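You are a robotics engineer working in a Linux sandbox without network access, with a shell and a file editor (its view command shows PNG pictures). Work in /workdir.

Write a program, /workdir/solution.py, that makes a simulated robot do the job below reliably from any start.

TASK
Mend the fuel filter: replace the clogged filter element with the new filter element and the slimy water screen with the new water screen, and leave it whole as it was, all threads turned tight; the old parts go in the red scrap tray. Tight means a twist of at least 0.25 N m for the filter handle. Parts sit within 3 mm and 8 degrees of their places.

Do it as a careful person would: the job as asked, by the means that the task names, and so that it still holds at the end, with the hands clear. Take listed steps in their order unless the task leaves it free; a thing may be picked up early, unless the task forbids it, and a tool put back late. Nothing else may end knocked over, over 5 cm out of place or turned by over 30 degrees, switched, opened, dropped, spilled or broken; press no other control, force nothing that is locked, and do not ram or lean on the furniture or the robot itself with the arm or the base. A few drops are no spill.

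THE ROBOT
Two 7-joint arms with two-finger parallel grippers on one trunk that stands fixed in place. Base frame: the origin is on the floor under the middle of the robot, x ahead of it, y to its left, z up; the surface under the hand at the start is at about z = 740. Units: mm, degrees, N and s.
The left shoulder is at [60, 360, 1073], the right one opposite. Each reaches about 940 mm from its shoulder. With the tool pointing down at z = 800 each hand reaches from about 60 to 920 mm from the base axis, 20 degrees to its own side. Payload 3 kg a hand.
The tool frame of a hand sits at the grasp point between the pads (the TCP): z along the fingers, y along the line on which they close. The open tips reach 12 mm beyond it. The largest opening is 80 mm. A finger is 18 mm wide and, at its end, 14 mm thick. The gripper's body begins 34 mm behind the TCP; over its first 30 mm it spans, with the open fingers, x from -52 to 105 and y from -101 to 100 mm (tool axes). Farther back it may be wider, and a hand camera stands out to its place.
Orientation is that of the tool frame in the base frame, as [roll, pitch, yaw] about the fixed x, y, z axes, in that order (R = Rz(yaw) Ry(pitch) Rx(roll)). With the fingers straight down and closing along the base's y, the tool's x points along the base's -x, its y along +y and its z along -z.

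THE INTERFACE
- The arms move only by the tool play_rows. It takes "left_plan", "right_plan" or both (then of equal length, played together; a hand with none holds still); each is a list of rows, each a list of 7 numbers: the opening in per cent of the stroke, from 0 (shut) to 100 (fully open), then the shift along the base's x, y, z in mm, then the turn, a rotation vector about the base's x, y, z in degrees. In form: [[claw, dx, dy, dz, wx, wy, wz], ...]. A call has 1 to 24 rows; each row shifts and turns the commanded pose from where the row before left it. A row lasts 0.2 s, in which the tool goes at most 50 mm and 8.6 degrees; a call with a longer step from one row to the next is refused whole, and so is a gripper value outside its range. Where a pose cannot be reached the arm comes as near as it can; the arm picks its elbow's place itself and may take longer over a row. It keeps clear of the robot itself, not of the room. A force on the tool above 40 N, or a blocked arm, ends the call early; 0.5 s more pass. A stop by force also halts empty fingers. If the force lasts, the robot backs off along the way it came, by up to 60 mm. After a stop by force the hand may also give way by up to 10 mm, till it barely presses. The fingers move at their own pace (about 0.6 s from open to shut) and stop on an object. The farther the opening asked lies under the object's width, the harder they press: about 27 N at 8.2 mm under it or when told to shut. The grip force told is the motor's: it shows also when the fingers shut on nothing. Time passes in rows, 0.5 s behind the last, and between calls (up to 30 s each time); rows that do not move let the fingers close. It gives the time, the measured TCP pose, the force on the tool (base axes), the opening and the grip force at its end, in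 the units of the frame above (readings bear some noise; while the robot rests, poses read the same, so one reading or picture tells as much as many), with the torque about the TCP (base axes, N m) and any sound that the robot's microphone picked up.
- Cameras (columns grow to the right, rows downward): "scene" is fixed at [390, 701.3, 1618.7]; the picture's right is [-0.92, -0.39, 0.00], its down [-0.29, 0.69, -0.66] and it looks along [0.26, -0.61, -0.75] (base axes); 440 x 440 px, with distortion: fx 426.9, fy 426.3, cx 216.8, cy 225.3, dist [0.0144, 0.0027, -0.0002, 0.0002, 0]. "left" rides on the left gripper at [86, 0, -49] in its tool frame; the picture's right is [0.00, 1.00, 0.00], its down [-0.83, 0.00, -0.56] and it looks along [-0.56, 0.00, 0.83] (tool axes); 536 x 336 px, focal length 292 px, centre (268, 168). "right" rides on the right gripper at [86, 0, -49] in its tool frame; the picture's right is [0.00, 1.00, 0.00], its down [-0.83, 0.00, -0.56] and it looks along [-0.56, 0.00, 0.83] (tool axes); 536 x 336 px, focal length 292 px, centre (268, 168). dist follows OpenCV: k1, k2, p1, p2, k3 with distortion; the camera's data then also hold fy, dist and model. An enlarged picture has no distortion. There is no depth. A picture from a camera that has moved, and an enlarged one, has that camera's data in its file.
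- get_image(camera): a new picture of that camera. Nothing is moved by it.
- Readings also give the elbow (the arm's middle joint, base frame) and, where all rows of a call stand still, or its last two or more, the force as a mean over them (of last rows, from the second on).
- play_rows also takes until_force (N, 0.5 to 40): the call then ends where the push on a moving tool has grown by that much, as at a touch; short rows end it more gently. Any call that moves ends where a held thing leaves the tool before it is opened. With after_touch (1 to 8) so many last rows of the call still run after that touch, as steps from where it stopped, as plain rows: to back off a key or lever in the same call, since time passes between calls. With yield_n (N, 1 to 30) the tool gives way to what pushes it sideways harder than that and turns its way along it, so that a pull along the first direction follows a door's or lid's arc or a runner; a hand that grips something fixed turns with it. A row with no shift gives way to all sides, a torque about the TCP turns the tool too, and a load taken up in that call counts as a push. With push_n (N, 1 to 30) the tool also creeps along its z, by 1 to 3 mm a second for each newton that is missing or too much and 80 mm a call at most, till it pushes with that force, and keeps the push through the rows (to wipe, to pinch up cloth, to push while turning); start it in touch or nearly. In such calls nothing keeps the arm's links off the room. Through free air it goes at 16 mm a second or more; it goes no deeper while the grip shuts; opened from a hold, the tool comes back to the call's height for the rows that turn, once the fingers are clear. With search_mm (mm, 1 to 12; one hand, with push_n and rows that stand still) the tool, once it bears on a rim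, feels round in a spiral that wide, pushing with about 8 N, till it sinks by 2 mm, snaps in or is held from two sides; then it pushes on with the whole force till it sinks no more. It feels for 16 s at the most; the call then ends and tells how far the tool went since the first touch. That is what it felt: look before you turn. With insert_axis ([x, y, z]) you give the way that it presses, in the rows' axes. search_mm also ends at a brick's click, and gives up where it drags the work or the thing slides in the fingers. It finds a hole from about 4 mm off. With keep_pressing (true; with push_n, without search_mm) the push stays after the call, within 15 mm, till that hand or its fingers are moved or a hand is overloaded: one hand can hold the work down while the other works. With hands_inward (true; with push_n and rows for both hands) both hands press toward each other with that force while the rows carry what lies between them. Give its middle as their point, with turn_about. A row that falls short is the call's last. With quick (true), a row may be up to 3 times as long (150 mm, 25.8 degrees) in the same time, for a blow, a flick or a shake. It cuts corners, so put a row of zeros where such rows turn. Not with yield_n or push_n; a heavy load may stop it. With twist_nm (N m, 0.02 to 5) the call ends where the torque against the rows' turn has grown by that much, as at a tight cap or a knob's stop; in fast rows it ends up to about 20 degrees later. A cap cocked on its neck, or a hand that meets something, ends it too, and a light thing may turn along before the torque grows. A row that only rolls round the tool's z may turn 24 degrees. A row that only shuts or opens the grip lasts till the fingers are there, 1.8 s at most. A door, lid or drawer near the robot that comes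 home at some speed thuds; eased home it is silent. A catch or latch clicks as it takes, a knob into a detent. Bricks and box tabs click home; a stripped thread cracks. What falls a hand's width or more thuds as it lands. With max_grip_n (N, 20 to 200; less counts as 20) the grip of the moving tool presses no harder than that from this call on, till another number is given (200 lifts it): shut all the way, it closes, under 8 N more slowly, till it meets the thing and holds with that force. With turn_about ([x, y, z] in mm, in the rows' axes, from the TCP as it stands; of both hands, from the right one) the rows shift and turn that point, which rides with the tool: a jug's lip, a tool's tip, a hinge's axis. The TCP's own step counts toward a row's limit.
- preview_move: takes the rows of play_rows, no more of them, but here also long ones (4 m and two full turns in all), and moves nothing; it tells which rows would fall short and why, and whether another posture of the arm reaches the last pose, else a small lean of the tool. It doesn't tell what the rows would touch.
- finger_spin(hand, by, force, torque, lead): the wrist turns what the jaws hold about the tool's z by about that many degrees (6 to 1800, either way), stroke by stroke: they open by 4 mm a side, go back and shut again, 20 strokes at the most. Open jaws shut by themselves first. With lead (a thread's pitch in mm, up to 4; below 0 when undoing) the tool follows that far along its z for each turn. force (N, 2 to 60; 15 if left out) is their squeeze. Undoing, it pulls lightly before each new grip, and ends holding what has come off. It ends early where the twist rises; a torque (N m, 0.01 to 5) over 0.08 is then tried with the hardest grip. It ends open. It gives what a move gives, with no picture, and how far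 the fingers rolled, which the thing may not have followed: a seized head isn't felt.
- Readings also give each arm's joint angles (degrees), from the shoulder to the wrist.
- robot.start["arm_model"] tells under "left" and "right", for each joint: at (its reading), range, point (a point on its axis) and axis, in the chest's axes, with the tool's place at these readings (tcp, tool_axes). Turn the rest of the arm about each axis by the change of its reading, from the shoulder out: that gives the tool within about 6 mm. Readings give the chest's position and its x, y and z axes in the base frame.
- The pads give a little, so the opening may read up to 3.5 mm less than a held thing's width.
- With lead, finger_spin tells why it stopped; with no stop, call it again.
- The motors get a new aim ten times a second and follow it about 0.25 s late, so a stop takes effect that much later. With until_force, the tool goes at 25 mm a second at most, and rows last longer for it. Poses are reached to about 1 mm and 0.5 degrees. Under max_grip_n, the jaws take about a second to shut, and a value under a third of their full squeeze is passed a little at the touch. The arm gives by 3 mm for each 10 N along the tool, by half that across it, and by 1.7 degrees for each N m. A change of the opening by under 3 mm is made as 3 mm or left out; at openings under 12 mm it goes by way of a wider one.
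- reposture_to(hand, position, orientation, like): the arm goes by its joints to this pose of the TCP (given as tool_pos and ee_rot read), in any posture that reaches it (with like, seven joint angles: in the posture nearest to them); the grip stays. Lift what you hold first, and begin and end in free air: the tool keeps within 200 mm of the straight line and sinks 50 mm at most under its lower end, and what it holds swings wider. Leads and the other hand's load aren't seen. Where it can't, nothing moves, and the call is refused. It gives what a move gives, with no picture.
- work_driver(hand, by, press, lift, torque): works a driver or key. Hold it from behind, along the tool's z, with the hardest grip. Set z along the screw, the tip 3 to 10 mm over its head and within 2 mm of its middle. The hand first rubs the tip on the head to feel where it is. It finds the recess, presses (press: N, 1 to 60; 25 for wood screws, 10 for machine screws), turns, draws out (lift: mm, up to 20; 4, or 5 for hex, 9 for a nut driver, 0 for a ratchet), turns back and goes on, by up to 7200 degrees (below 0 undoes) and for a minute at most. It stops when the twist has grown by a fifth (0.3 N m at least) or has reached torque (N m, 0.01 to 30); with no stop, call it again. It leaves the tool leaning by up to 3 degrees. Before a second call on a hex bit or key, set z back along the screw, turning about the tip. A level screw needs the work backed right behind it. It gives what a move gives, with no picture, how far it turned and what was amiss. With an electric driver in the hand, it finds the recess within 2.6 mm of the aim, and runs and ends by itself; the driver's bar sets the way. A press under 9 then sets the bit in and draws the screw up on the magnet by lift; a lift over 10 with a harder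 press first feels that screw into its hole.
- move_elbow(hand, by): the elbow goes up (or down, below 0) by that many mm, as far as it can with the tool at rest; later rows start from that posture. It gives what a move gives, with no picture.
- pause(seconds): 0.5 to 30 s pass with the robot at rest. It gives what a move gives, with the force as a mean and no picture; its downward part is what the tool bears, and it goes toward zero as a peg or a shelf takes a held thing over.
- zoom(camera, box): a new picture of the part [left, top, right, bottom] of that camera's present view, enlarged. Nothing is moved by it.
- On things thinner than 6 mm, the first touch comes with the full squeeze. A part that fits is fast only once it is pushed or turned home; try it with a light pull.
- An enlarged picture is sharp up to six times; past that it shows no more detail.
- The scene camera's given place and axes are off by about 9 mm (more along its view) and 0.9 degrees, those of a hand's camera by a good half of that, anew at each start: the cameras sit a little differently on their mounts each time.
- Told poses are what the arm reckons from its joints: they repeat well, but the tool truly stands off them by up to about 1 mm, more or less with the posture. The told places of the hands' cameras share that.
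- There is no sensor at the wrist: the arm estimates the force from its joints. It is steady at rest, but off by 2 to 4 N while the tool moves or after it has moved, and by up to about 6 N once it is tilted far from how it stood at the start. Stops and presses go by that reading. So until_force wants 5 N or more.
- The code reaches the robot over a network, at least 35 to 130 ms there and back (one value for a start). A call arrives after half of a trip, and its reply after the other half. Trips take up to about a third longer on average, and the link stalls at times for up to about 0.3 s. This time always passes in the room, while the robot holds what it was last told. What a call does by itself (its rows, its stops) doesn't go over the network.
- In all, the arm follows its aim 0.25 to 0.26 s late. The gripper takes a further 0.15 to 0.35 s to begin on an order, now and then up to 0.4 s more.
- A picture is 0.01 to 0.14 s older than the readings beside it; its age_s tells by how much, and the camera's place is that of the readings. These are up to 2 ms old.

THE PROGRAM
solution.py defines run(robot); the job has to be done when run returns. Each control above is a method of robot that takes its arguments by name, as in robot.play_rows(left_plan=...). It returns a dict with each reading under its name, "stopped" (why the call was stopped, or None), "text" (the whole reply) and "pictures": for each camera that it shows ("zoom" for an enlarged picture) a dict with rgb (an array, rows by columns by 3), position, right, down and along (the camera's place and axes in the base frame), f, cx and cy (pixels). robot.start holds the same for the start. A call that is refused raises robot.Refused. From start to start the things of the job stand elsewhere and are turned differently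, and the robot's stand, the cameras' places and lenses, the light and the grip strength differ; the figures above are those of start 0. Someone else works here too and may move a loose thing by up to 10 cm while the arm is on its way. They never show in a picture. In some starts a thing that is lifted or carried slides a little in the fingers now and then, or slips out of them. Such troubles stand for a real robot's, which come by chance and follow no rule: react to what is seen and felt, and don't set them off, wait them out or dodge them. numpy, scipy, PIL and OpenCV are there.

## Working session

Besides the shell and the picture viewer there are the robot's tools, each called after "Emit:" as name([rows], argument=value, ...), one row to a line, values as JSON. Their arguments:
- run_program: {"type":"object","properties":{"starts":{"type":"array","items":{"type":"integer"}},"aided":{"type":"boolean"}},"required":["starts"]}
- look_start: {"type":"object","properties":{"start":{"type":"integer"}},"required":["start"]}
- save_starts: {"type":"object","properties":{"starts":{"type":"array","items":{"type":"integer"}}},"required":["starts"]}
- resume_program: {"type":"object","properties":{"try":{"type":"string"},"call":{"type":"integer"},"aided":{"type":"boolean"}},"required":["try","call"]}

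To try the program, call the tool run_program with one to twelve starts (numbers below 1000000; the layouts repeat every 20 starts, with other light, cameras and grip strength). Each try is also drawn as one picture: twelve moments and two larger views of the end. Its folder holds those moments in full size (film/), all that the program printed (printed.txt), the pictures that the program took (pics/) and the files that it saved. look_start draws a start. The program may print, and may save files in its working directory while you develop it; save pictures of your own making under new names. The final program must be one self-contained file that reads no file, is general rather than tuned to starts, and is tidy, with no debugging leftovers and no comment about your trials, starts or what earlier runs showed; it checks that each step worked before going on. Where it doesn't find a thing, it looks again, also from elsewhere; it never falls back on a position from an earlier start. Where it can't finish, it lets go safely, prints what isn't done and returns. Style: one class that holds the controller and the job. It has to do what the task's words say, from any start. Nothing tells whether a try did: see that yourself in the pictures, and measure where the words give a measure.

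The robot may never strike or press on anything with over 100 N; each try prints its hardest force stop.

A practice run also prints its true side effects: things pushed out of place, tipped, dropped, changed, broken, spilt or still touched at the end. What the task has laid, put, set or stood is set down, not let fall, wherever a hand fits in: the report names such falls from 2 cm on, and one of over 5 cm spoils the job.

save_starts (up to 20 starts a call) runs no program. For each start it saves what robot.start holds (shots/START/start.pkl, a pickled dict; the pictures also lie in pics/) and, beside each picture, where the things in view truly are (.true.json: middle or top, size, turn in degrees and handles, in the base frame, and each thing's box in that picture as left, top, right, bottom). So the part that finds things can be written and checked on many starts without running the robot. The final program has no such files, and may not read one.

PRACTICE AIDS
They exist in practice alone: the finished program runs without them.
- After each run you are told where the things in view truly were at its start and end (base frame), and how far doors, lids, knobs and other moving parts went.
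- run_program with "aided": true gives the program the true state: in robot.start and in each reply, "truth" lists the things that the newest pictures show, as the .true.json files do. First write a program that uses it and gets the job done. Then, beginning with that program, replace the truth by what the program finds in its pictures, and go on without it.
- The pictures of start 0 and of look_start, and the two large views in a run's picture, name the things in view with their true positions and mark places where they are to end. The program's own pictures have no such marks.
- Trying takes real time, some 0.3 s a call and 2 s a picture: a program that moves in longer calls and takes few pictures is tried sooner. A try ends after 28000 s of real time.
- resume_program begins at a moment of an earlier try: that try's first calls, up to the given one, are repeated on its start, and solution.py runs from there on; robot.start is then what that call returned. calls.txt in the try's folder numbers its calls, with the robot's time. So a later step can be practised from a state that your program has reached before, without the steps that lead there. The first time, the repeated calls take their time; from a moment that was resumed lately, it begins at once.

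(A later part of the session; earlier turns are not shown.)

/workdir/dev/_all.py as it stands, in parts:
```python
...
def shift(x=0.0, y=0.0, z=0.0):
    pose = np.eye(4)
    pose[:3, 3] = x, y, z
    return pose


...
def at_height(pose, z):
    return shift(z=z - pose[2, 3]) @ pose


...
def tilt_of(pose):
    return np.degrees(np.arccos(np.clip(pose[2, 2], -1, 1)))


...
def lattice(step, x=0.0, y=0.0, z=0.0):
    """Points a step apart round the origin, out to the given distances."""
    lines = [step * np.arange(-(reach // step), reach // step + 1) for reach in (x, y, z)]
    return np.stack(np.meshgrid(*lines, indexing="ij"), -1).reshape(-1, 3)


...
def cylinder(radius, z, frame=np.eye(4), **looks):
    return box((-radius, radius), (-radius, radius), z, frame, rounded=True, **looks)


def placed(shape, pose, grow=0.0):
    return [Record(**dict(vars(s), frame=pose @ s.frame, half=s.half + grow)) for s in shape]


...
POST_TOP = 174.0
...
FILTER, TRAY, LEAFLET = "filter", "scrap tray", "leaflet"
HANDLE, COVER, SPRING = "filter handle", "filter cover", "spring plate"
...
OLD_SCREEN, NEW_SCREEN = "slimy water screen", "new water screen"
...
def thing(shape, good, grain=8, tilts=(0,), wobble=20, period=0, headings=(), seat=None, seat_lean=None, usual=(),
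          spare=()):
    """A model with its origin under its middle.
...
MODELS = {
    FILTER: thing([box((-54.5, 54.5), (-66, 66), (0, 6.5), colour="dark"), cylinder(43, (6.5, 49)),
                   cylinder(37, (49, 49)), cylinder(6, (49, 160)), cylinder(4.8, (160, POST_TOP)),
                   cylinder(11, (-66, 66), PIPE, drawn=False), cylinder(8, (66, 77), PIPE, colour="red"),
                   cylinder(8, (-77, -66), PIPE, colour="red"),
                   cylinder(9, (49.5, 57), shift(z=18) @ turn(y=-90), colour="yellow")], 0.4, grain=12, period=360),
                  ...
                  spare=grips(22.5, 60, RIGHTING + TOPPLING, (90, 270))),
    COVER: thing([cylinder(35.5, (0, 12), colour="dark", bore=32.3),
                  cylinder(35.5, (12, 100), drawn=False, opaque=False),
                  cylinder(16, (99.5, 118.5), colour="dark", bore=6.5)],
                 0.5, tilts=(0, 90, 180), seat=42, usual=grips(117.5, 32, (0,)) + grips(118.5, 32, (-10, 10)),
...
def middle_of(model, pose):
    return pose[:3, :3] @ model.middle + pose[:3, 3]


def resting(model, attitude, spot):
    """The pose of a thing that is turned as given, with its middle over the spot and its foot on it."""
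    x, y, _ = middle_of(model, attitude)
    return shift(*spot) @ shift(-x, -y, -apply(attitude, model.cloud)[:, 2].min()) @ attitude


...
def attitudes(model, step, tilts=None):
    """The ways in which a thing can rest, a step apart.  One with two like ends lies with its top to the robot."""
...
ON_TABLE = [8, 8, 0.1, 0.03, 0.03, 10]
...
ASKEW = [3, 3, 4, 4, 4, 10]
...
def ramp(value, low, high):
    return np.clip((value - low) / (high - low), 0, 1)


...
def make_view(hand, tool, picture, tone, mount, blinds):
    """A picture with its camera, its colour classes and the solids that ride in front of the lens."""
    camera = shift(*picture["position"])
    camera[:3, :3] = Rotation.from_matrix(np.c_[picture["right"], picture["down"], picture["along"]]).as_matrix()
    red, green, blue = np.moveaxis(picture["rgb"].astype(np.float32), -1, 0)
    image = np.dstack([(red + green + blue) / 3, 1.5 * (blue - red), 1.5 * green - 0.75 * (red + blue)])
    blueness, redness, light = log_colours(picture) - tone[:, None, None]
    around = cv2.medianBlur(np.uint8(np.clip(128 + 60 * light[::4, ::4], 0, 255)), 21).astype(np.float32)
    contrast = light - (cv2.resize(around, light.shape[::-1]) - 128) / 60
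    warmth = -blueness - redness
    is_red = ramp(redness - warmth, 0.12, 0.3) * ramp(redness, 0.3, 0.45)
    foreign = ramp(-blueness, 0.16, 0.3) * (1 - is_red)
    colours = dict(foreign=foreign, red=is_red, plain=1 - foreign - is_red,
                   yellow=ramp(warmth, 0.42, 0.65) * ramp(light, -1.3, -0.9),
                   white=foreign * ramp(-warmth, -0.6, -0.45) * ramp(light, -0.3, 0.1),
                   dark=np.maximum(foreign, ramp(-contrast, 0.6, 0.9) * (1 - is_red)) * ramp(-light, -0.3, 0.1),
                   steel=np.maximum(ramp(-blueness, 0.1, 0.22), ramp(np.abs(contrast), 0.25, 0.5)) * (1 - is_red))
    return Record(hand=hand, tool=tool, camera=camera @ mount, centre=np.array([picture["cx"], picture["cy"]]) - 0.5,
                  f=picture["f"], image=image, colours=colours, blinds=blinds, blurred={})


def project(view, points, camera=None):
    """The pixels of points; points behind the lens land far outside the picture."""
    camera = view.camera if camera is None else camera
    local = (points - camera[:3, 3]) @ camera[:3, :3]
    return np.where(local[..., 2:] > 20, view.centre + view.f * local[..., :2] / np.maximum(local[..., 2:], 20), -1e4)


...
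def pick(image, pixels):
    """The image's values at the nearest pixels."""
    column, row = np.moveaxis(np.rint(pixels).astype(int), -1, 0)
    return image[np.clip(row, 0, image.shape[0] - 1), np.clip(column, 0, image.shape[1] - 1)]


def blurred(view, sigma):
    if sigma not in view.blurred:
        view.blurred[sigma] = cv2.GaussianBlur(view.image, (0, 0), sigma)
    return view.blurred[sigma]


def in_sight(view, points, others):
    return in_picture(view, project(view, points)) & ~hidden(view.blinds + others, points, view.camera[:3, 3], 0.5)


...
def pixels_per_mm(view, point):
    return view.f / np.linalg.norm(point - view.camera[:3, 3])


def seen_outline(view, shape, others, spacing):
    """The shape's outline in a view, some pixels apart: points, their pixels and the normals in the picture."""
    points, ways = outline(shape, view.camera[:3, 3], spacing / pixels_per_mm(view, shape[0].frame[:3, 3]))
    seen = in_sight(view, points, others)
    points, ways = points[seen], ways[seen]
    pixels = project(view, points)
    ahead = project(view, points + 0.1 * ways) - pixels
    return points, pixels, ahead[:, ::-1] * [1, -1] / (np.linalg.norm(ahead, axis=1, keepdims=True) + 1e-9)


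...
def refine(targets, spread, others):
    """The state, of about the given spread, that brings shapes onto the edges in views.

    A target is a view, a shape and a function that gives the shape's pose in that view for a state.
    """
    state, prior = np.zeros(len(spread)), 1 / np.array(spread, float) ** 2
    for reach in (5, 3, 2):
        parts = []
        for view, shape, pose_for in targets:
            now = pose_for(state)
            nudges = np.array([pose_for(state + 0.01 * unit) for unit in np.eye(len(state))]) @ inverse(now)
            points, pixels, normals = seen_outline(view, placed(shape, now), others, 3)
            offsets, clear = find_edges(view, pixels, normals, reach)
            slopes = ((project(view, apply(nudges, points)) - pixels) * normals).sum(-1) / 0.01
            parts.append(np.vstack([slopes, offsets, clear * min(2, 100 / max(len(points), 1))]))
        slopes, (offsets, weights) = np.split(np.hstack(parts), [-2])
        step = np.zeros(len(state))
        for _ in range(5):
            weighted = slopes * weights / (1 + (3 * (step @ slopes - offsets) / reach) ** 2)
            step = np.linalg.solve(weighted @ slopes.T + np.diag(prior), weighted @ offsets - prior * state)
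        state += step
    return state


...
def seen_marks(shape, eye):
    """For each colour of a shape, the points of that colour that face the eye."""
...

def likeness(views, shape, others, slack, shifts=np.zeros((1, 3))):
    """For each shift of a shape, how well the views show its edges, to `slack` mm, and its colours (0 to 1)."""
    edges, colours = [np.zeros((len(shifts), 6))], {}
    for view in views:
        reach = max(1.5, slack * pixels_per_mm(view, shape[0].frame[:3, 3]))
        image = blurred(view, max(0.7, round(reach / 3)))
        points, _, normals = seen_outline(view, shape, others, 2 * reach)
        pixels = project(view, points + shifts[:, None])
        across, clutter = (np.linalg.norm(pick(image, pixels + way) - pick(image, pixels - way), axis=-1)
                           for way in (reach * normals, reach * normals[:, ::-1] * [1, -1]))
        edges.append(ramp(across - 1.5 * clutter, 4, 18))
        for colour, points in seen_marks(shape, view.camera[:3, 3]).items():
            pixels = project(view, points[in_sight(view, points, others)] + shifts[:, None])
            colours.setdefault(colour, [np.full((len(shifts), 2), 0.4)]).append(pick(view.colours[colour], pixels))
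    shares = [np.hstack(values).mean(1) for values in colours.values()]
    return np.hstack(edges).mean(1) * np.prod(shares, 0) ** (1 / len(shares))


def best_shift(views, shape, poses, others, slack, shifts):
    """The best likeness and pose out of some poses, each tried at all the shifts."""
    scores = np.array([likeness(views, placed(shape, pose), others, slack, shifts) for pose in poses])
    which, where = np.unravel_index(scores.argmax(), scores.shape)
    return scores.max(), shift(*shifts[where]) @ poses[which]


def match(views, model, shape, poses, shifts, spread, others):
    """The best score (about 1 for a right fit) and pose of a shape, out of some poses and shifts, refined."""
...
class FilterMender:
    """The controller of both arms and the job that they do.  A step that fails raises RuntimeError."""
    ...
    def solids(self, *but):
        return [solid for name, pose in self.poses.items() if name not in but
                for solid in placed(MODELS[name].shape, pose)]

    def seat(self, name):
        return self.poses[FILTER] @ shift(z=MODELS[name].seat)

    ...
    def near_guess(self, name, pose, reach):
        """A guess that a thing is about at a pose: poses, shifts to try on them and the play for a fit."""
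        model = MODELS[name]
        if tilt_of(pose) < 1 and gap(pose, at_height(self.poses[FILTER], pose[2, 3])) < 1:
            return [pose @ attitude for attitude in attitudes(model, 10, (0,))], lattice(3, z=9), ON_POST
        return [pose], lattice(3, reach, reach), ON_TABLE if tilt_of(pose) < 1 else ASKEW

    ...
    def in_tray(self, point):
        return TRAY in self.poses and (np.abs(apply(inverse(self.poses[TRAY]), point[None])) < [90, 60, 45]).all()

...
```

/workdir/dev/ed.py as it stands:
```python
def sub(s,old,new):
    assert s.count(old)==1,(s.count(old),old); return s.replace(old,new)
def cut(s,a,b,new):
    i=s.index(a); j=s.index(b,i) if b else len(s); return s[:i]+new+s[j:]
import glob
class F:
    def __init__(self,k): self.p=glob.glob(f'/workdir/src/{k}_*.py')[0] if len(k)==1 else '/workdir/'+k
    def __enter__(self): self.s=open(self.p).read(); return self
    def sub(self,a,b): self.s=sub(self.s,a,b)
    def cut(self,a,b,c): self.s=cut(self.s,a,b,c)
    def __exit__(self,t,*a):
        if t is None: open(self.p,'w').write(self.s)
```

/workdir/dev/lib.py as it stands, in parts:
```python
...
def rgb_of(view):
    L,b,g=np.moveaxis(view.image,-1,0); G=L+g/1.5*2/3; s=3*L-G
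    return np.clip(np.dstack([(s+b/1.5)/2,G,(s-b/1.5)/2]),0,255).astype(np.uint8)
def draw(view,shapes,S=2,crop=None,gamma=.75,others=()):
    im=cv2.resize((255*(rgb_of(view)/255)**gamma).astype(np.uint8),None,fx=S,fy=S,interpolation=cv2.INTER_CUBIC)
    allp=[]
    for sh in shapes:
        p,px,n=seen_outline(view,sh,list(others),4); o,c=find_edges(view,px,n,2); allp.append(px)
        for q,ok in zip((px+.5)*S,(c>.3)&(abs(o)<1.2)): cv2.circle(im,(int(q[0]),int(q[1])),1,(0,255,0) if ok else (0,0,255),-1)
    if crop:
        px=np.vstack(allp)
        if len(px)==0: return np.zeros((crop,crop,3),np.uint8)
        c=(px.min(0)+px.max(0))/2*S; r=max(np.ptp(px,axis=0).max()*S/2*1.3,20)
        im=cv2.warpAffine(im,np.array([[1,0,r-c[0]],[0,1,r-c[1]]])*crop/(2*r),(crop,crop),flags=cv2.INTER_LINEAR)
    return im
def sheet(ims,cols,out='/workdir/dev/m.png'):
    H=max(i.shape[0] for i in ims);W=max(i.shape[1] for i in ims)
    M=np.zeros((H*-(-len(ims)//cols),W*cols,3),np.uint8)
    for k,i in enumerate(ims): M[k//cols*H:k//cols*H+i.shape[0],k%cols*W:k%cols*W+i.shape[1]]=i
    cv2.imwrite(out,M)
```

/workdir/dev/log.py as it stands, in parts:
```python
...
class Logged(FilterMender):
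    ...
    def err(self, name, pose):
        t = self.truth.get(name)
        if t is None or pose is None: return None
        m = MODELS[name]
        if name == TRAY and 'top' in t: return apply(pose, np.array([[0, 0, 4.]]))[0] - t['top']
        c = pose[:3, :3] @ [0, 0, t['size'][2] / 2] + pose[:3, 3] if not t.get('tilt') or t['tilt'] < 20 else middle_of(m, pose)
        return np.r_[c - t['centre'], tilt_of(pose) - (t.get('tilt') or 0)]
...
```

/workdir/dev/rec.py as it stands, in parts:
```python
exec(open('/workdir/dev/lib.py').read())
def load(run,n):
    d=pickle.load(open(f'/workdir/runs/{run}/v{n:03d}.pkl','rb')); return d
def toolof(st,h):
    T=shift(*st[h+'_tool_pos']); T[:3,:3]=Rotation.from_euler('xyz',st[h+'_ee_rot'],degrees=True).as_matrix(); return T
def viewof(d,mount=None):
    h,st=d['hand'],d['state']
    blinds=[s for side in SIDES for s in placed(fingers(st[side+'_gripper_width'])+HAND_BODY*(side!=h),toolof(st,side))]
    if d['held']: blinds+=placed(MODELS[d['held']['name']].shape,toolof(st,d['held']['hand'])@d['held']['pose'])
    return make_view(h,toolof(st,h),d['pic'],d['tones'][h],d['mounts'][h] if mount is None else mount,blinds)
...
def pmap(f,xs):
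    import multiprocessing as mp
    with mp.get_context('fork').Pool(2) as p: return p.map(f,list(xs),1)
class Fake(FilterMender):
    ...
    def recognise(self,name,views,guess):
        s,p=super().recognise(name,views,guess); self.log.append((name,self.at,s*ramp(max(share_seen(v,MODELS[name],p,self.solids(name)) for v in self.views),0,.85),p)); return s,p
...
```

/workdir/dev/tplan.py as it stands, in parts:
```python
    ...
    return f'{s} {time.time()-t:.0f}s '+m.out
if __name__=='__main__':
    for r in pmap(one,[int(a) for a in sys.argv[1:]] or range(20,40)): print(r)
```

View /workdir/dev/m.png

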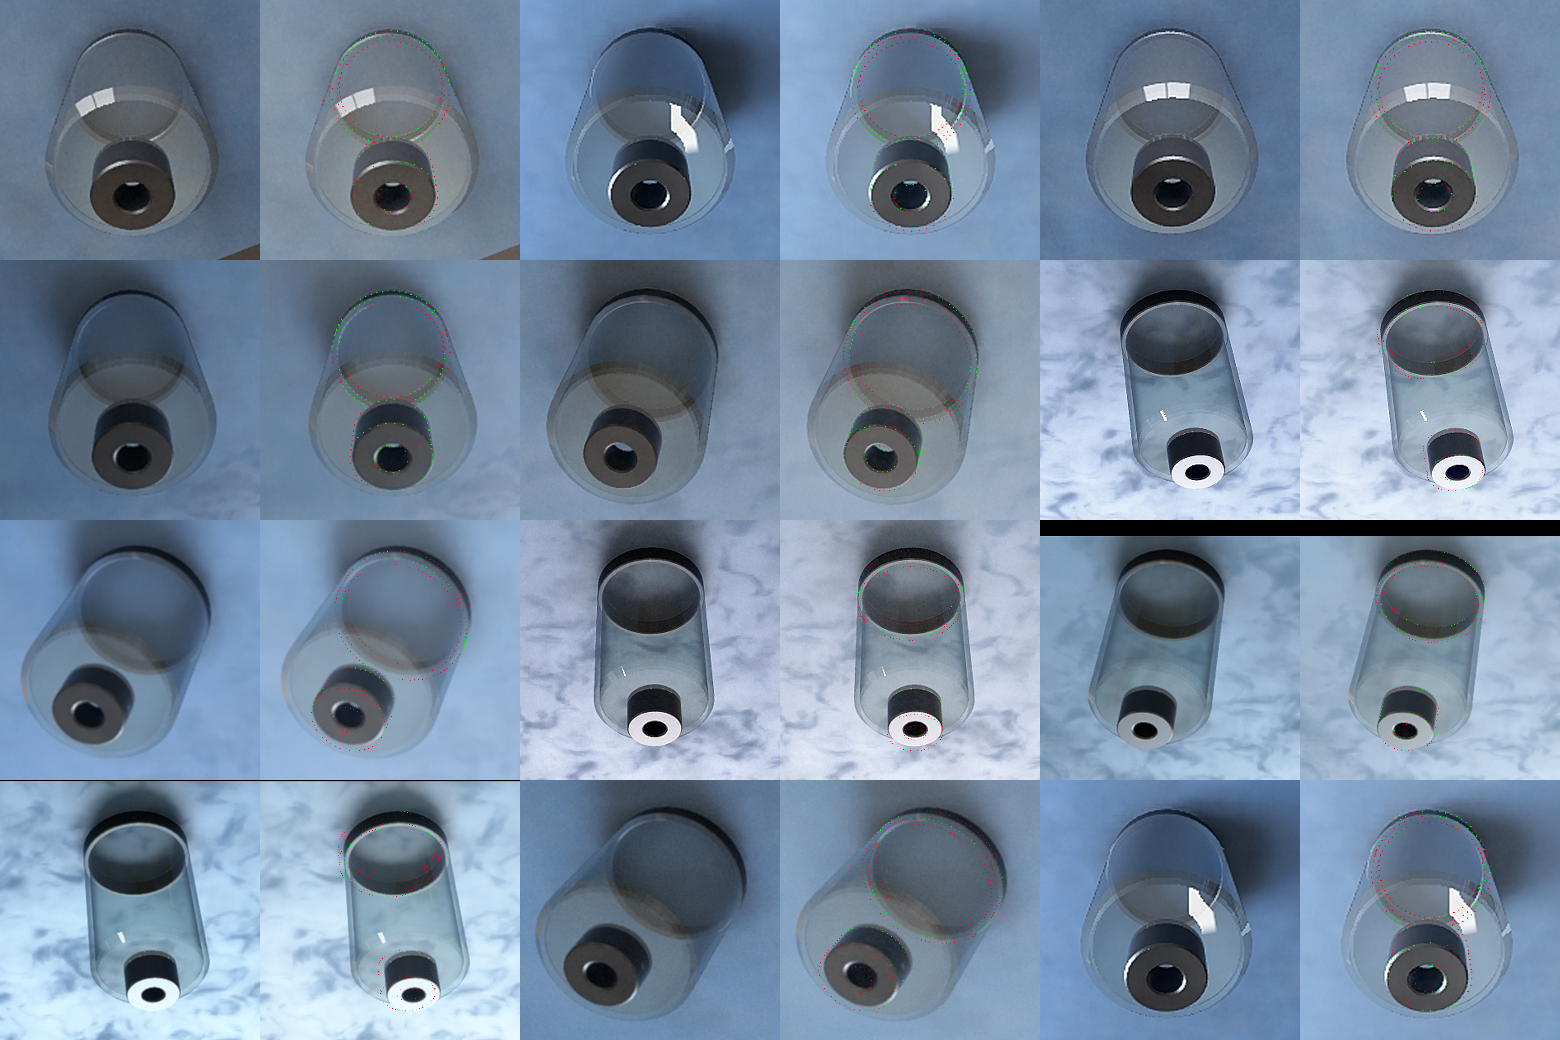

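```bash
cd /workdir && export OMP_NUM_THREADS=1 OPENBLAS_NUM_THREADS=1 && du -sh runs && df -h /workdir | tail -1 && cat > dev/mkset.py <<'E'
exec(open('/workdir/dev/rec.py').read())
import re,collections
pat=re.compile(r'rec v(\d+) (.+?) n=(\d+) s=([\d.]+) at \[(.*?)\] err (?:\[(.*?)\]|None)')
cases=[]
for r in sorted(glob.glob('/workdir/runs/02*_start*')):
    seen=[]
    for l in open(r+'/log.txt'):
        m=pat.search(l)
        if not m or m[2] in (TRAY,LEAFLET) or m[3] in '08' or m[6] is None: continue
        n,name,k,s=int(m[1]),m[2],int(m[3]),float(m[4]); at=np.array(m[5].split(),float); err=np.array(m[6].split(),float)
        d=load(r.split('/')[-1],n); key=(name,d['hand'],k,d['box'] is None); tp=toolof(d['state'],d['hand'])[:3,3]
        if any(a==key and np.linalg.norm(b-at)<12 and np.linalg.norm(c-tp)<20 for a,b,c in seen): continue
        seen.append((key,at,tp))
        t=d['truth'][name]
        cases.append(dict(run=r.split('/')[-1],n=n,k=k,name=name,s=s,at=at,err=err,close=d['box'] is None,true=t,near=np.linalg.norm(err[:3])<25))
pickle.dump(cases,open('dev/cases.pkl','wb'))
c=collections.Counter((x['name'],x['close'],bool(x['near']),round((x['true'].get('tilt') or 0)/30)*30 if x['near'] else -1) for x in cases)
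for k in sorted(c): print(k,c[k],np.percentile([x['s'] for x in cases if (x['name'],x['close'],bool(x['near']),round((x['true'].get('tilt') or 0)/30)*30 if x['near'] else -1)==k],[0,10,50,90,100])*100)
E
time python dev/mkset.py
```

```text
11G	runs
/dev/vda        252G   13G   70G  15% /
('clogged filter element', True, True, 0) 24 [ 58.   64.3  85.5 121.7 128. ]
('filter cover', False, False, -1) 790 [  0.   8.  19.  37. 129.]
('filter cover', False, True, 0) 47 [38.  42.8 53.  64.4 76. ]
('filter cover', True, False, -1) 23 [ 0.   4.2 45.  62.  84. ]
('filter cover', True, True, 0) 26 [ 34.   36.5  46.5  92.  100. ]
('filter handle', True, True, 0) 28 [ 59.   85.   91.  100.5 107. ]
('new filter element', False, False, -1) 10 [ 7.   9.7 20.  27.5 32. ]
('new filter element', False, True, 0) 14 [ 74.   81.1 119.5 129.7 138. ]
('new filter element', True, True, 0) 24 [ 73.   96.6 124.  137.4 145. ]
('new water screen', False, False, -1) 5 [ 0.   0.8 33.  41.4 47. ]
('new water screen', False, True, 0) 21 [ 20.  41.  94. 127. 129.]
('new water screen', True, False, -1) 1 [4. 4. 4. 4. 4.]
('new water screen', True, True, 0) 31 [127. 131. 139. 152. 163.]
('slimy water screen', False, False, -1) 18 [ 1.   1.  22.  39.9 52. ]
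('slimy water screen', False, True, 90) 6 [11.  17.  26.5 33.5 35. ]
('slimy water screen', True, True, 0) 22 [ 84.   92.  123.5 153.9 157. ]
('slimy water screen', True, True, 90) 2 [63.  63.5 65.5 67.5 68. ]
('spring plate', False, False, -1) 9 [  9.   15.4  60.  106.2 107. ]
('spring plate', False, True, 0) 3 [113.  113.4 115.  115.  115. ]
('spring plate', True, True, 0) 28 [ 91.  102.4 117.5 125.  135. ]
real	0m15.255s
user	0m4.218s
sys	0m3.193s
```

```bash
cd /workdir && export OMP_NUM_THREADS=1 OPENBLAS_NUM_THREADS=1 && cat > dev/t.py <<'E'
exec(open('/workdir/dev/rec.py').read())
C=pickle.load(open('dev/cases.pkl','rb'))
sel=[c for c in C if not c['near'] and c['name']==COVER]; sel.sort(key=lambda c:-c['s'])
sel=sel[:10]+sel[12:60:6]+[c for c in C if not c['near'] and c['name']==SPRING and c['s']>.4]+[c for c in C if not c['near'] and c['name']==OLD_SCREEN and c['s']>.35]+[c for c in C if c['near'] and c['name']==OLD_SCREEN and c['s']<.7]
ims=[]
for c in sel[:35]:
    d=load(c['run'],c['n']); v=viewof(d); px=project(v,c['at']); r=MODELS[c['name']].size*.7*pixels_per_mm(v,c['at'])
    b=cv2.warpAffine(rgb_of(v),np.array([[1,0,r-px[0]],[0,1,r-px[1]]])*220/(2*r),(220,220),flags=cv2.INTER_CUBIC)
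    cv2.putText(b,f"{c['run'][-2:]} v{c['n']} {c['name'].split()[-1][:3]} {c['s']:.2f}",(2,14),0,.5,(0,255,255),1); cv2.putText(b,f"{c['at'].round().astype(int)}",(2,214),0,.45,(0,255,255),1); ims.append(b)
sheet(ims,7)
E
python dev/t.py
```

```text
(no output)
```

View /workdir/dev/m.png

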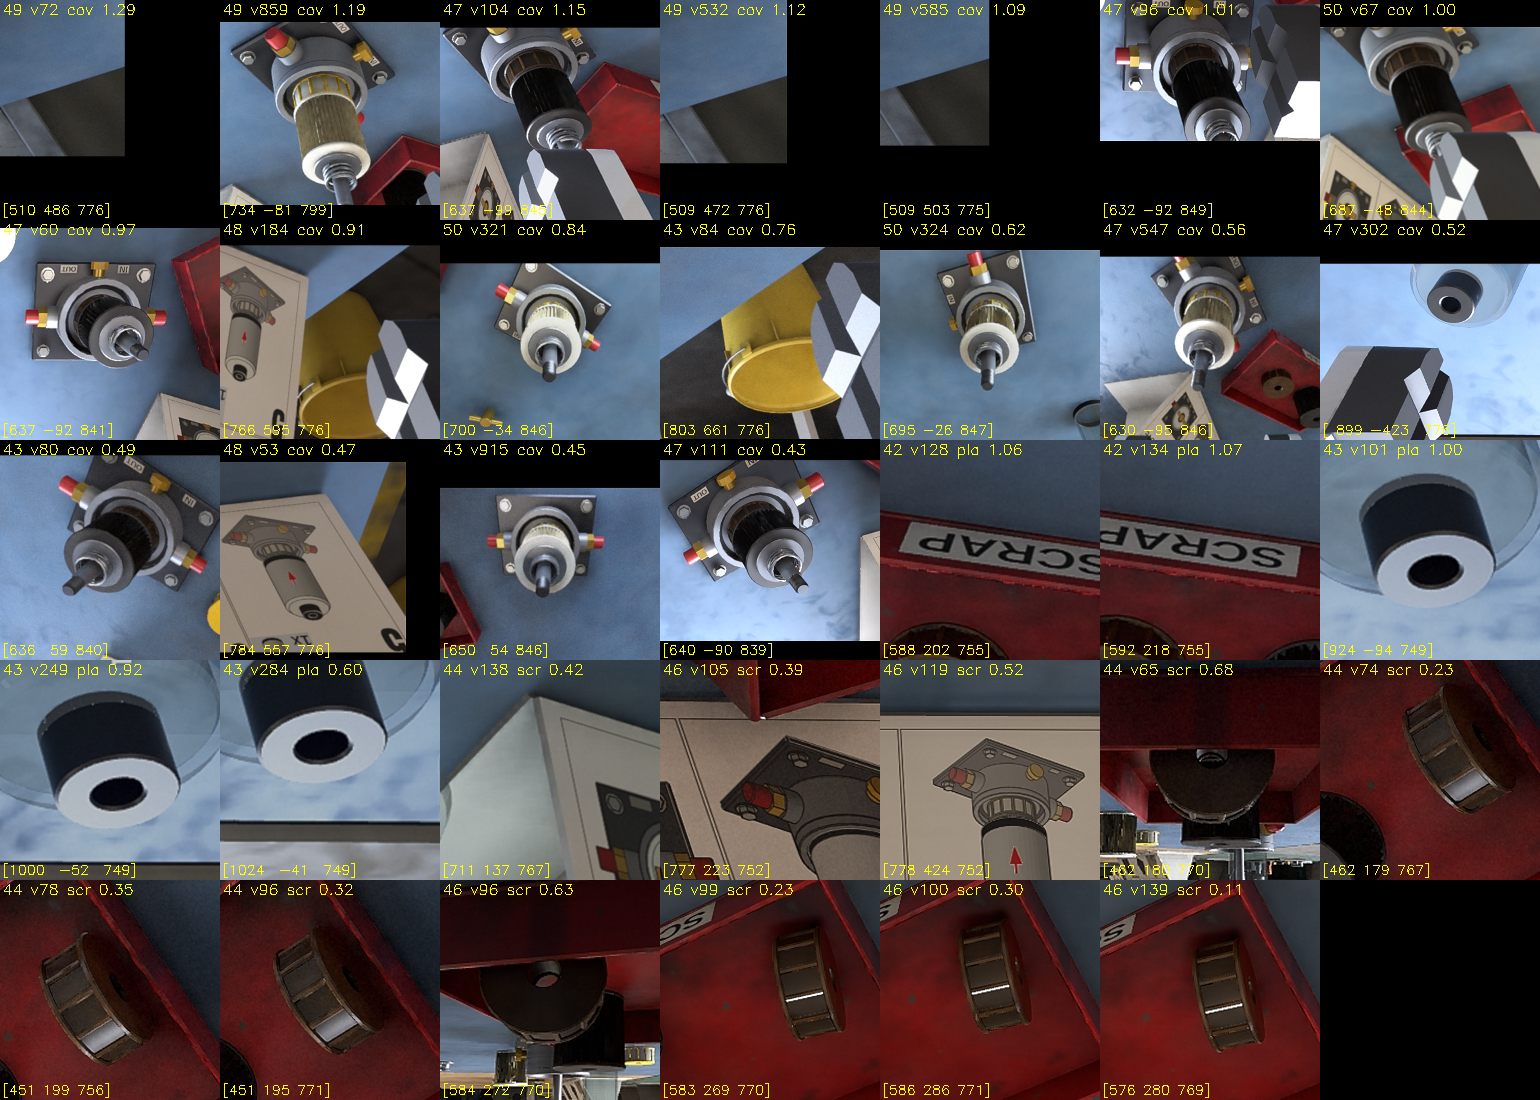

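```bash
cd /workdir && export OMP_NUM_THREADS=1 OPENBLAS_NUM_THREADS=1 && cat > dev/t.py <<'E'
exec(open('/workdir/dev/rec.py').read())
C=pickle.load(open('dev/cases.pkl','rb'))
sel=[c for c in C if c['near'] and c['name']==COVER and c['at'][2]<810]
def ev(v,P,W):
    px=project(v,P); ok=in_sight(v,P,[]); a=project(v,P+.1*W)-px; t=a/np.linalg.norm(a,axis=1,keepdims=True); n=t[:,::-1]*[1,-1]
    im=v.log
    def at(q): return np.stack([map_coordinates(im[...,c],[q[:,1],q[:,0]],order=1,mode='nearest') for c in range(3)],-1)
    gn=((at(px+1.2*n)-at(px-1.2*n))**2).sum(1); gt=((at(px+1.2*t)-at(px-1.2*t))**2).sum(1)
    return np.where(ok,(gn-2*gt)/(gn+2*gt+4**2),np.nan)
Rs=np.arange(4,40,.5); Zs=np.r_[np.arange(-2,18,1),np.arange(90,123,1)]
def one(c):
    d=load(c['run'],c['n']); v=viewof(d); p=shift(*c['at'][:2],740)
    L=v.image[...,:1]; v.log=cv2.GaussianBlur(np.dstack([120*np.log(L+20),120*v.image[...,1:]/(L+20)]),(0,0),1)
    e=v.camera[:3,3]-p[:3,3]; a0=np.arctan2(e[1],e[0]); out=np.zeros((2,len(Zs),len(Rs)))
    for side in (0,1):
        a=a0+np.pi*side+np.linspace(-1.3,1.3,14); cir=np.c_[np.cos(a),np.sin(a),0*a]
        P=(cir[None,None]*Rs[None,:,None,None]+Zs[:,None,None,None]*np.array([0,0,1.])+p[:3,3]).reshape(-1,3); W=np.tile(cir[:,[1,0,2]]*[-1,1,0],(len(Rs)*len(Zs),1))
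        out[side]=np.nanmean(ev(v,P,W).reshape(len(Zs),len(Rs),-1),-1)
    fl=[]
    for R in np.arange(30,39,.5):
        aa=a0+np.array([-1,1])*np.arccos(R/np.hypot(*e[:2])); z=np.arange(15,95,4.)
        P=np.vstack([np.c_[R*np.cos(q)+0*z,R*np.sin(q)+0*z,z] for q in aa])+p[:3,3]; fl.append(np.nanmean(ev(v,P,np.tile([0,0,1.],(len(P),1)))))
    return out,fl
import warnings; warnings.simplefilter('ignore')
res=pmap(one,sel); M=np.nanmean([r[0] for r in res],0)
print(len(sel),'flank',dict(zip(np.arange(30,39,.5).tolist(),np.round(np.nanmean([r[1] for r in res],0),2).tolist())))
import matplotlib; matplotlib.use('Agg'); import matplotlib.pyplot as plt
f,ax=plt.subplots(2,2,figsize=(15,10))
for s in (0,1):
    ax[0,s].imshow(M[s,20:],origin='lower',extent=(3.75,39.75,89.5,122.5),vmin=0,vmax=.8); ax[1,s].imshow(M[s,:20],origin='lower',extent=(3.75,39.75,-2.5,17.5),vmin=0,vmax=.8); ax[0,s].set_title(['near','far'][s])
plt.tight_layout(); plt.savefig('dev/m.png',dpi=80)
E
python dev/t.py
```

```text
61 flank {30.0: 0.4099999964237213, 30.5: 0.41999998688697815, 31.0: 0.4099999964237213, 31.5: 0.4399999976158142, 32.0: 0.5899999737739563, 32.5: 0.6499999761581421, 33.0: 0.6000000238418579, 33.5: 0.5, 34.0: 0.44999998807907104, 34.5: 0.4399999976158142, 35.0: 0.5899999737739563, 35.5: 0.7200000286102295, 36.0: 0.8100000023841858, 36.5: 0.7699999809265137, 37.0: 0.5299999713897705, 37.5: 0.12999999523162842, 38.0: -0.029999999329447746, 38.5: -0.07000000029802322}Traceback (most recent call last):
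  File "/workdir/dev/t.py", line 27, in <module>
    import matplotlib; matplotlib.use('Agg'); import matplotlib.pyplot as plt
    ^^^^^^^^^^^^^^^^^
ModuleNotFoundError: No module named 'matplotlib'
```

View /workdir/dev/m.png

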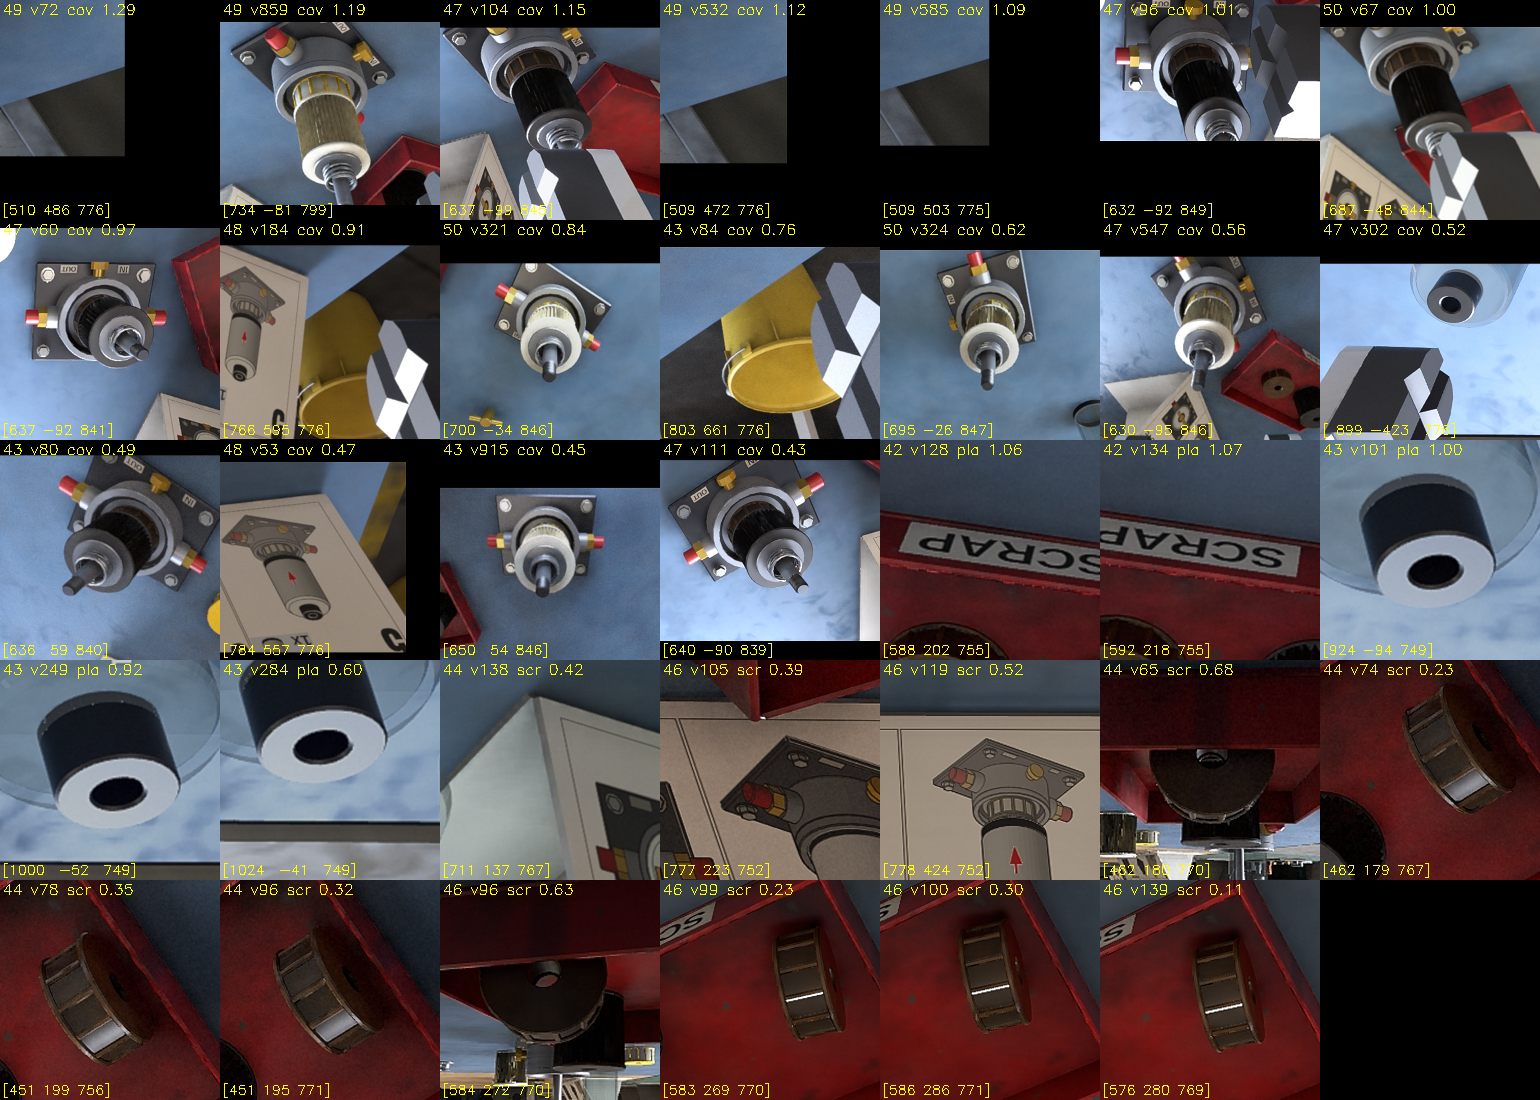

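```bash
cd /workdir && export OMP_NUM_THREADS=1 OPENBLAS_NUM_THREADS=1 && python - <<'E'
s=open('dev/t.py').read(); s=s[:s.index('import matplotlib')]
s+='''
ims=[]
for rows,z in ((slice(20,None),Zs[20:]),(slice(0,20),Zs[:20])):
  for sd in (0,1):
    A=M[sd,rows][::-1]; im=cv2.applyColorMap(np.uint8(np.clip(A/.85,0,1)*255),cv2.COLORMAP_JET); im=cv2.resize(im,None,fx=8,fy=10,interpolation=cv2.INTER_NEAREST)
    for r in range(5,40,5): cv2.putText(im,str(r),(int((r-4)*16),12),0,.45,(255,255,255),1)
    for k,zz in enumerate(z[::-1]):
        if zz%4==0: cv2.putText(im,str(zz),(0,k*10+9),0,.4,(255,255,255),1)
    ims.append(im)
sheet(ims,2)
'''
open('dev/t.py','w').write(s)
E
python dev/t.py >/dev/null
```

```text
(no output)
```

View /workdir/dev/m.png

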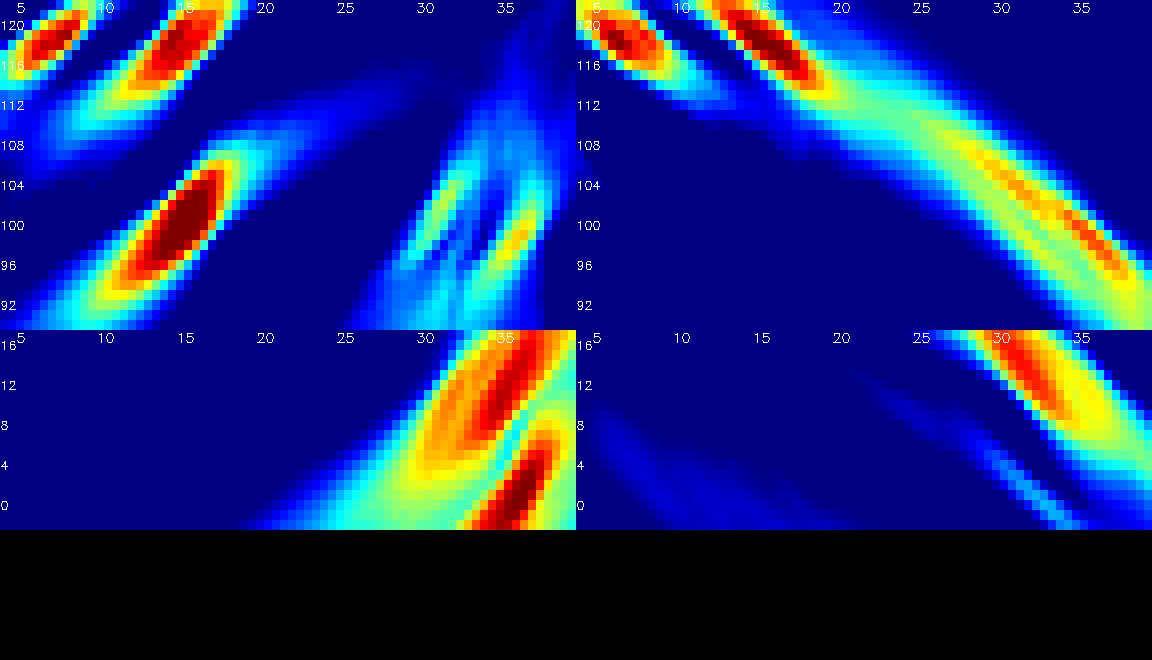

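```bash
cd /workdir && export OMP_NUM_THREADS=1 OPENBLAS_NUM_THREADS=1 && cp -r src dev/src_v2 && grep -h 'pinch filter cover' runs/020*/log.txt | awk '{print $4}' | sort | uniq -c | tr '\n' ' '; cat > dev/tset.py <<'E'
exec(open('/workdir/dev/rec.py').read())
import collections,warnings
C=pickle.load(open('dev/cases.pkl','rb'))
fc=sorted([c for c in C if c['name']==COVER and not c['near'] and not c['close']],key=lambda c:-c['s'])
C=[c for c in C if not(c['name']==COVER and not c['near'] and not c['close'])]+fc[:50]+fc[50::25]
def setup(c):
    ds=[load(c['run'],n) for n in range(c['n']-c['k']+1,c['n']+1)]; views=[viewof(d) for d in ds]; name=c['name']; model=MODELS[name]
    m=FilterMender.__new__(FilterMender); m.poses={k:v for k,v in ds[-1]['poses'].items() if k!=name}; F=m.poses[FILTER]
    at=c['at']; post=np.linalg.norm(at[:2]-F[:2,3])<14 and at[2]>F[2,3]+model.seat-3; tilt=c['err'][3]+(c['true'].get('tilt') or 0)
    if post and tilt<2.5: g=m.near_guess(name,at_height(F,at[2]-model.middle[2]),9)
    elif post:
        rise=min(POST_TOP-model.seat,48 if name==COVER else np.inf)/2; middle=m.seat(name)@shift(z=rise)@shift(*model.middle)
        g=([middle@a@shift(*-model.middle) for a in attitudes(model,30,(0,8))],lattice(3,3,3,rise),ASKEW)
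    else:
        spot=np.r_[at[:2]+[2,-2],740+4*m.in_tray(at)]
        if c['close'] and tilt<2 and name!=HANDLE: g=m.near_guess(name,resting(model,np.eye(4),spot),15)
        else: g=([resting(model,a,spot) for a in attitudes(model,15)],lattice(model.grain/2,1.5*model.grain,1.5*model.grain),ON_TABLE)
    return m,views,g,post
def one(c):
    m,views,g,post=setup(c); t=time.time(); s,p=m.recognise(c['name'],views,g); model=MODELS[c['name']]
    e=np.linalg.norm(middle_of(model,p)-c['true']['centre']); return dict(c,s2=s,pose=p,e=e,post=post,dt=time.time()-t,te=abs(tilt_of(p)-(c['true'].get('tilt') or 0)))
def report(R,key='s2'):
    G=collections.defaultdict(list)
    for r in R: G[(r['name'][-12:],'true' if r['near'] else 'FALSE',('close' if r['close'] else 'far')+(' post' if r['post'] else '')+(' lying' if r['near'] and (r['true'].get('tilt') or 0)>30 else '') if r['near'] else '')].append(r)
    for k in sorted(G):
        v=np.sort([r[key] for r in G[k]])*100; e=[r['e'] for r in G[k]]
        print(*k,len(v),(v[::-1][:8] if k[1]=='FALSE' else np.r_[v[:4],np.median(v),v.max()]).round().astype(int), '' if k[1]=='FALSE' else f'err {np.median(e):.1f} max {max(e):.1f} tilt {max(r["te"] for r in G[k]):.0f}')
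if __name__=='__main__':
    names=sys.argv[1:]; R=pmap(one,[c for c in C if not names or any(n in c['name'] for n in names)]); pickle.dump(R,open('dev/res.pkl','wb')); report(R)
E
python - <<'E'
exec(open('dev/ed.py').read())
with F('b') as f:
    f.sub('''    COVER: thing([cylinder(35.5, (0, 12), colour="dark", bore=32.3),
                  cylinder(35.5, (12, 100), drawn=False, opaque=False),
                  cylinder(16, (99.5, 118.5), colour="dark", bore=6.5)],''','''    COVER: thing([cylinder(35.8, (0, 12), colour="dark", bore=32.3), cylinder(35.8, (12, 99), opaque=False),
                  cylinder(15, (100, 118.5), colour="dark", bore=6.5)],''')
with F('c') as f:
    f.sub('''    image = np.dstack([(red + green + blue) / 3, 1.5 * (blue - red), 1.5 * green - 0.75 * (red + blue)])
''','''    level = (red + green + blue) / 3 + 20
    image = 120 * np.dstack([np.log(level), 1.5 * (blue - red) / level, (1.5 * green - 0.75 * (red + blue)) / level])
''')
    f.cut('def likeness(','def best_shift','''def likeness(views, shape, others, slack, shifts=np.zeros((1, 3))):
    """For each shift of a shape, how well the views show its edges, to `slack` mm, and its colours (1 at best).

    An edge counts by its direction rather than its strength, so that faint ones tell and clutter tells against.
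    """
    edges, colours, share = [np.zeros((len(shifts), 6))], {}, 0
    for view in views:
        reach = max(1.2, slack * pixels_per_mm(view, shape[0].frame[:3, 3]))
        image = blurred(view, max(1, round(reach / 2.5)))
        points, _, normals, seen = seen_outline(view, shape, others, 2 * reach)
        pixels = project(view, points + shifts[:, None])
        across, clutter = (((pick(image, pixels + way) - pick(image, pixels - way)) ** 2).sum(-1)
                           for way in (reach * normals, reach * normals[:, ::-1] * [1, -1]))
        edges.append((across - K * clutter) / (across + K * clutter + NOISE ** 2))
        share = max(share, seen)
        for colour, points in seen_marks(shape, view.camera[:3, 3]).items():
            pixels = project(view, points[in_sight(view, points, others)] + shifts[:, None])
            colours.setdefault(colour, [np.full((len(shifts), 2), 0.4)]).append(pick(view.colours[colour], pixels))
    shares = [np.hstack(values).mean(1) for values in colours.values()]
    return ramp(share, 0, 0.6) * (np.hstack(edges).mean(1) + BIAS) / (1 + BIAS) * np.prod(shares, 0) ** (POWER / len(shares))


K, NOISE, BIAS, POWER = 2, 5, 0.15, 1


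''')
    f.sub('''    """The shape's outline in a view, some pixels apart: points, their pixels and the normals in the picture."""''','''    """The shape's outline in a view, some pixels apart: points, their pixels and normals, and the share in sight."""''')
    f.sub('''    return points, pixels, ahead[:, ::-1] * [1, -1] / (np.linalg.norm(ahead, axis=1, keepdims=True) + 1e-9)''','''    normals = ahead[:, ::-1] * [1, -1] / (np.linalg.norm(ahead, axis=1, keepdims=True) + 1e-9)
    return points, pixels, normals, seen.sum() / max(len(seen), 1)''')
    f.sub("points, pixels, normals = seen_outline(view, placed(shape, now), others, 3)","points, pixels, normals, _ = seen_outline(view, placed(shape, now), others, 3)")
with F('dev/lib.py') as f:
    f.sub("L,b,g=np.moveaxis(view.image,-1,0);","L,b,g=np.moveaxis(view.image/120,-1,0); L=np.exp(L); b=b*L; g=g*L; L=L-20;")
    f.sub("p,px,n=seen","p,px,n,_=seen")
E
time python dev/tset.py
```

```text
      7 31.3       2 31.4       7 31.5       1 31.6       3 53.6       1 53.8       1 53.9      10 54.0       8 54.1       7 54.3       2 54.6 filter cover FALSE  103 [84 78 77 77 73 71 69 67] 
filter cover true close 14 [46 46 49 50 54 65] err 1.3 max 1.8 tilt 0
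filter cover true close post 12 [ 76  84  85  88  91 107] err 1.3 max 2.3 tilt 1
filter cover true far 47 [51 51 55 59 73 97] err 2.4 max 5.6 tilt 0
ilter handle true close 12 [68 69 70 70 72 77] err 1.0 max 2.0 tilt 0
ilter handle true close post 16 [67 68 69 70 76 85] err 2.0 max 2.9 tilt 0
lter element FALSE  10 [23 22 19 17 16 14 13 12] 
lter element true close 24 [ 53  57  57  57  87 128] err 1.3 max 2.3 tilt 0
lter element true close post 24 [ 57  79  79  84 105 116] err 1.5 max 3.6 tilt 1
lter element true far 14 [ 77  77  90 101 111 121] err 2.5 max 6.2 tilt 0
spring plate FALSE  9 [96 91 87 58 26 25 16 13] 
spring plate true close 15 [ 92  95  99 101 104 114] err 1.2 max 1.9 tilt 0
spring plate true close post 13 [ 35  37  39  43  95 125] err 1.4 max 4.2 tilt 0
spring plate true far 3 [100 105 110 105 110] err 2.0 max 2.1 tilt 0
water screen FALSE  24 [49 44 39 31 28 28 27 26] 
water screen true close 29 [ 96  97  98  98 116 145] err 1.2 max 3.0 tilt 0
water screen true close lying 2 [48 92 70 92] err 11.8 max 22.9 tilt 0
water screen true close post 24 [ 74 101 108 108 120 141] err 1.6 max 3.5 tilt 0
water screen true far 21 [ 31  34  35  40  83 117] err 2.0 max 4.5 tilt 0
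water screen true far lying 6 [14 34 35 35 35 36] err 4.8 max 13.1 tilt 0
real	4m31.674s
user	8m44.909s
sys	0m5.390s
```

```bash
cd /workdir && export OMP_NUM_THREADS=1 OPENBLAS_NUM_THREADS=1 && cat > dev/t.py <<'E'
__name__='x'; exec(open('/workdir/dev/tset.py').read())
R=pickle.load(open('dev/res.pkl','rb'))
def parts(r):
    m,views,g,post=setup(r); model=MODELS[r['name']]; sh=placed(model.shape,r['pose']); o=m.solids(r['name']); G=globals()
    G['POWER']=0; G['BIAS']=0; e=likeness(views,sh,o,1)[0]; G['POWER']=1; c=likeness(views,sh,o,1)[0]/e
    v=max(views,key=lambda v:seen_outline(v,sh,o,4)[3]); im=draw(v,[sh],2,crop=220,others=o)
    cv2.putText(im,f"{r['run'][-2:]} v{r['n']} e{e:.2f} c{c:.2f} n{len(views)}",(2,14),0,.5,(0,255,255) if r['near'] else (0,0,255),1)
    return dict(r,edge=e,col=c),im
pickf=lambda nm,near,n,**k:sorted([r for r in R if r['name']==nm and r['near']==near and all(r[a]==b for a,b in k.items())],key=lambda r:r['s2']*(1 if near else -1))[:n]
sel=pickf(COVER,False,14)+pickf(COVER,True,3,close=True)+pickf(COVER,True,4,close=False)+pickf(SPRING,True,3)+pickf(SPRING,False,4)+pickf(NEW_SCREEN,True,4)+pickf(OLD_SCREEN,True,3)
res=pmap(parts,sel); sheet([r[1] for r in res],7)
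E
python dev/t.py
```

```text
Traceback (most recent call last):
  File "/workdir/dev/t.py", line 11, in <module>
    res=pmap(parts,sel); sheet([r[1] for r in res],7)
  File "<string>", line 19, in pmap
_pickle.PicklingError: Can't pickle <function parts at 0x7fcc59a937e0>: import of module 'x' failed
```

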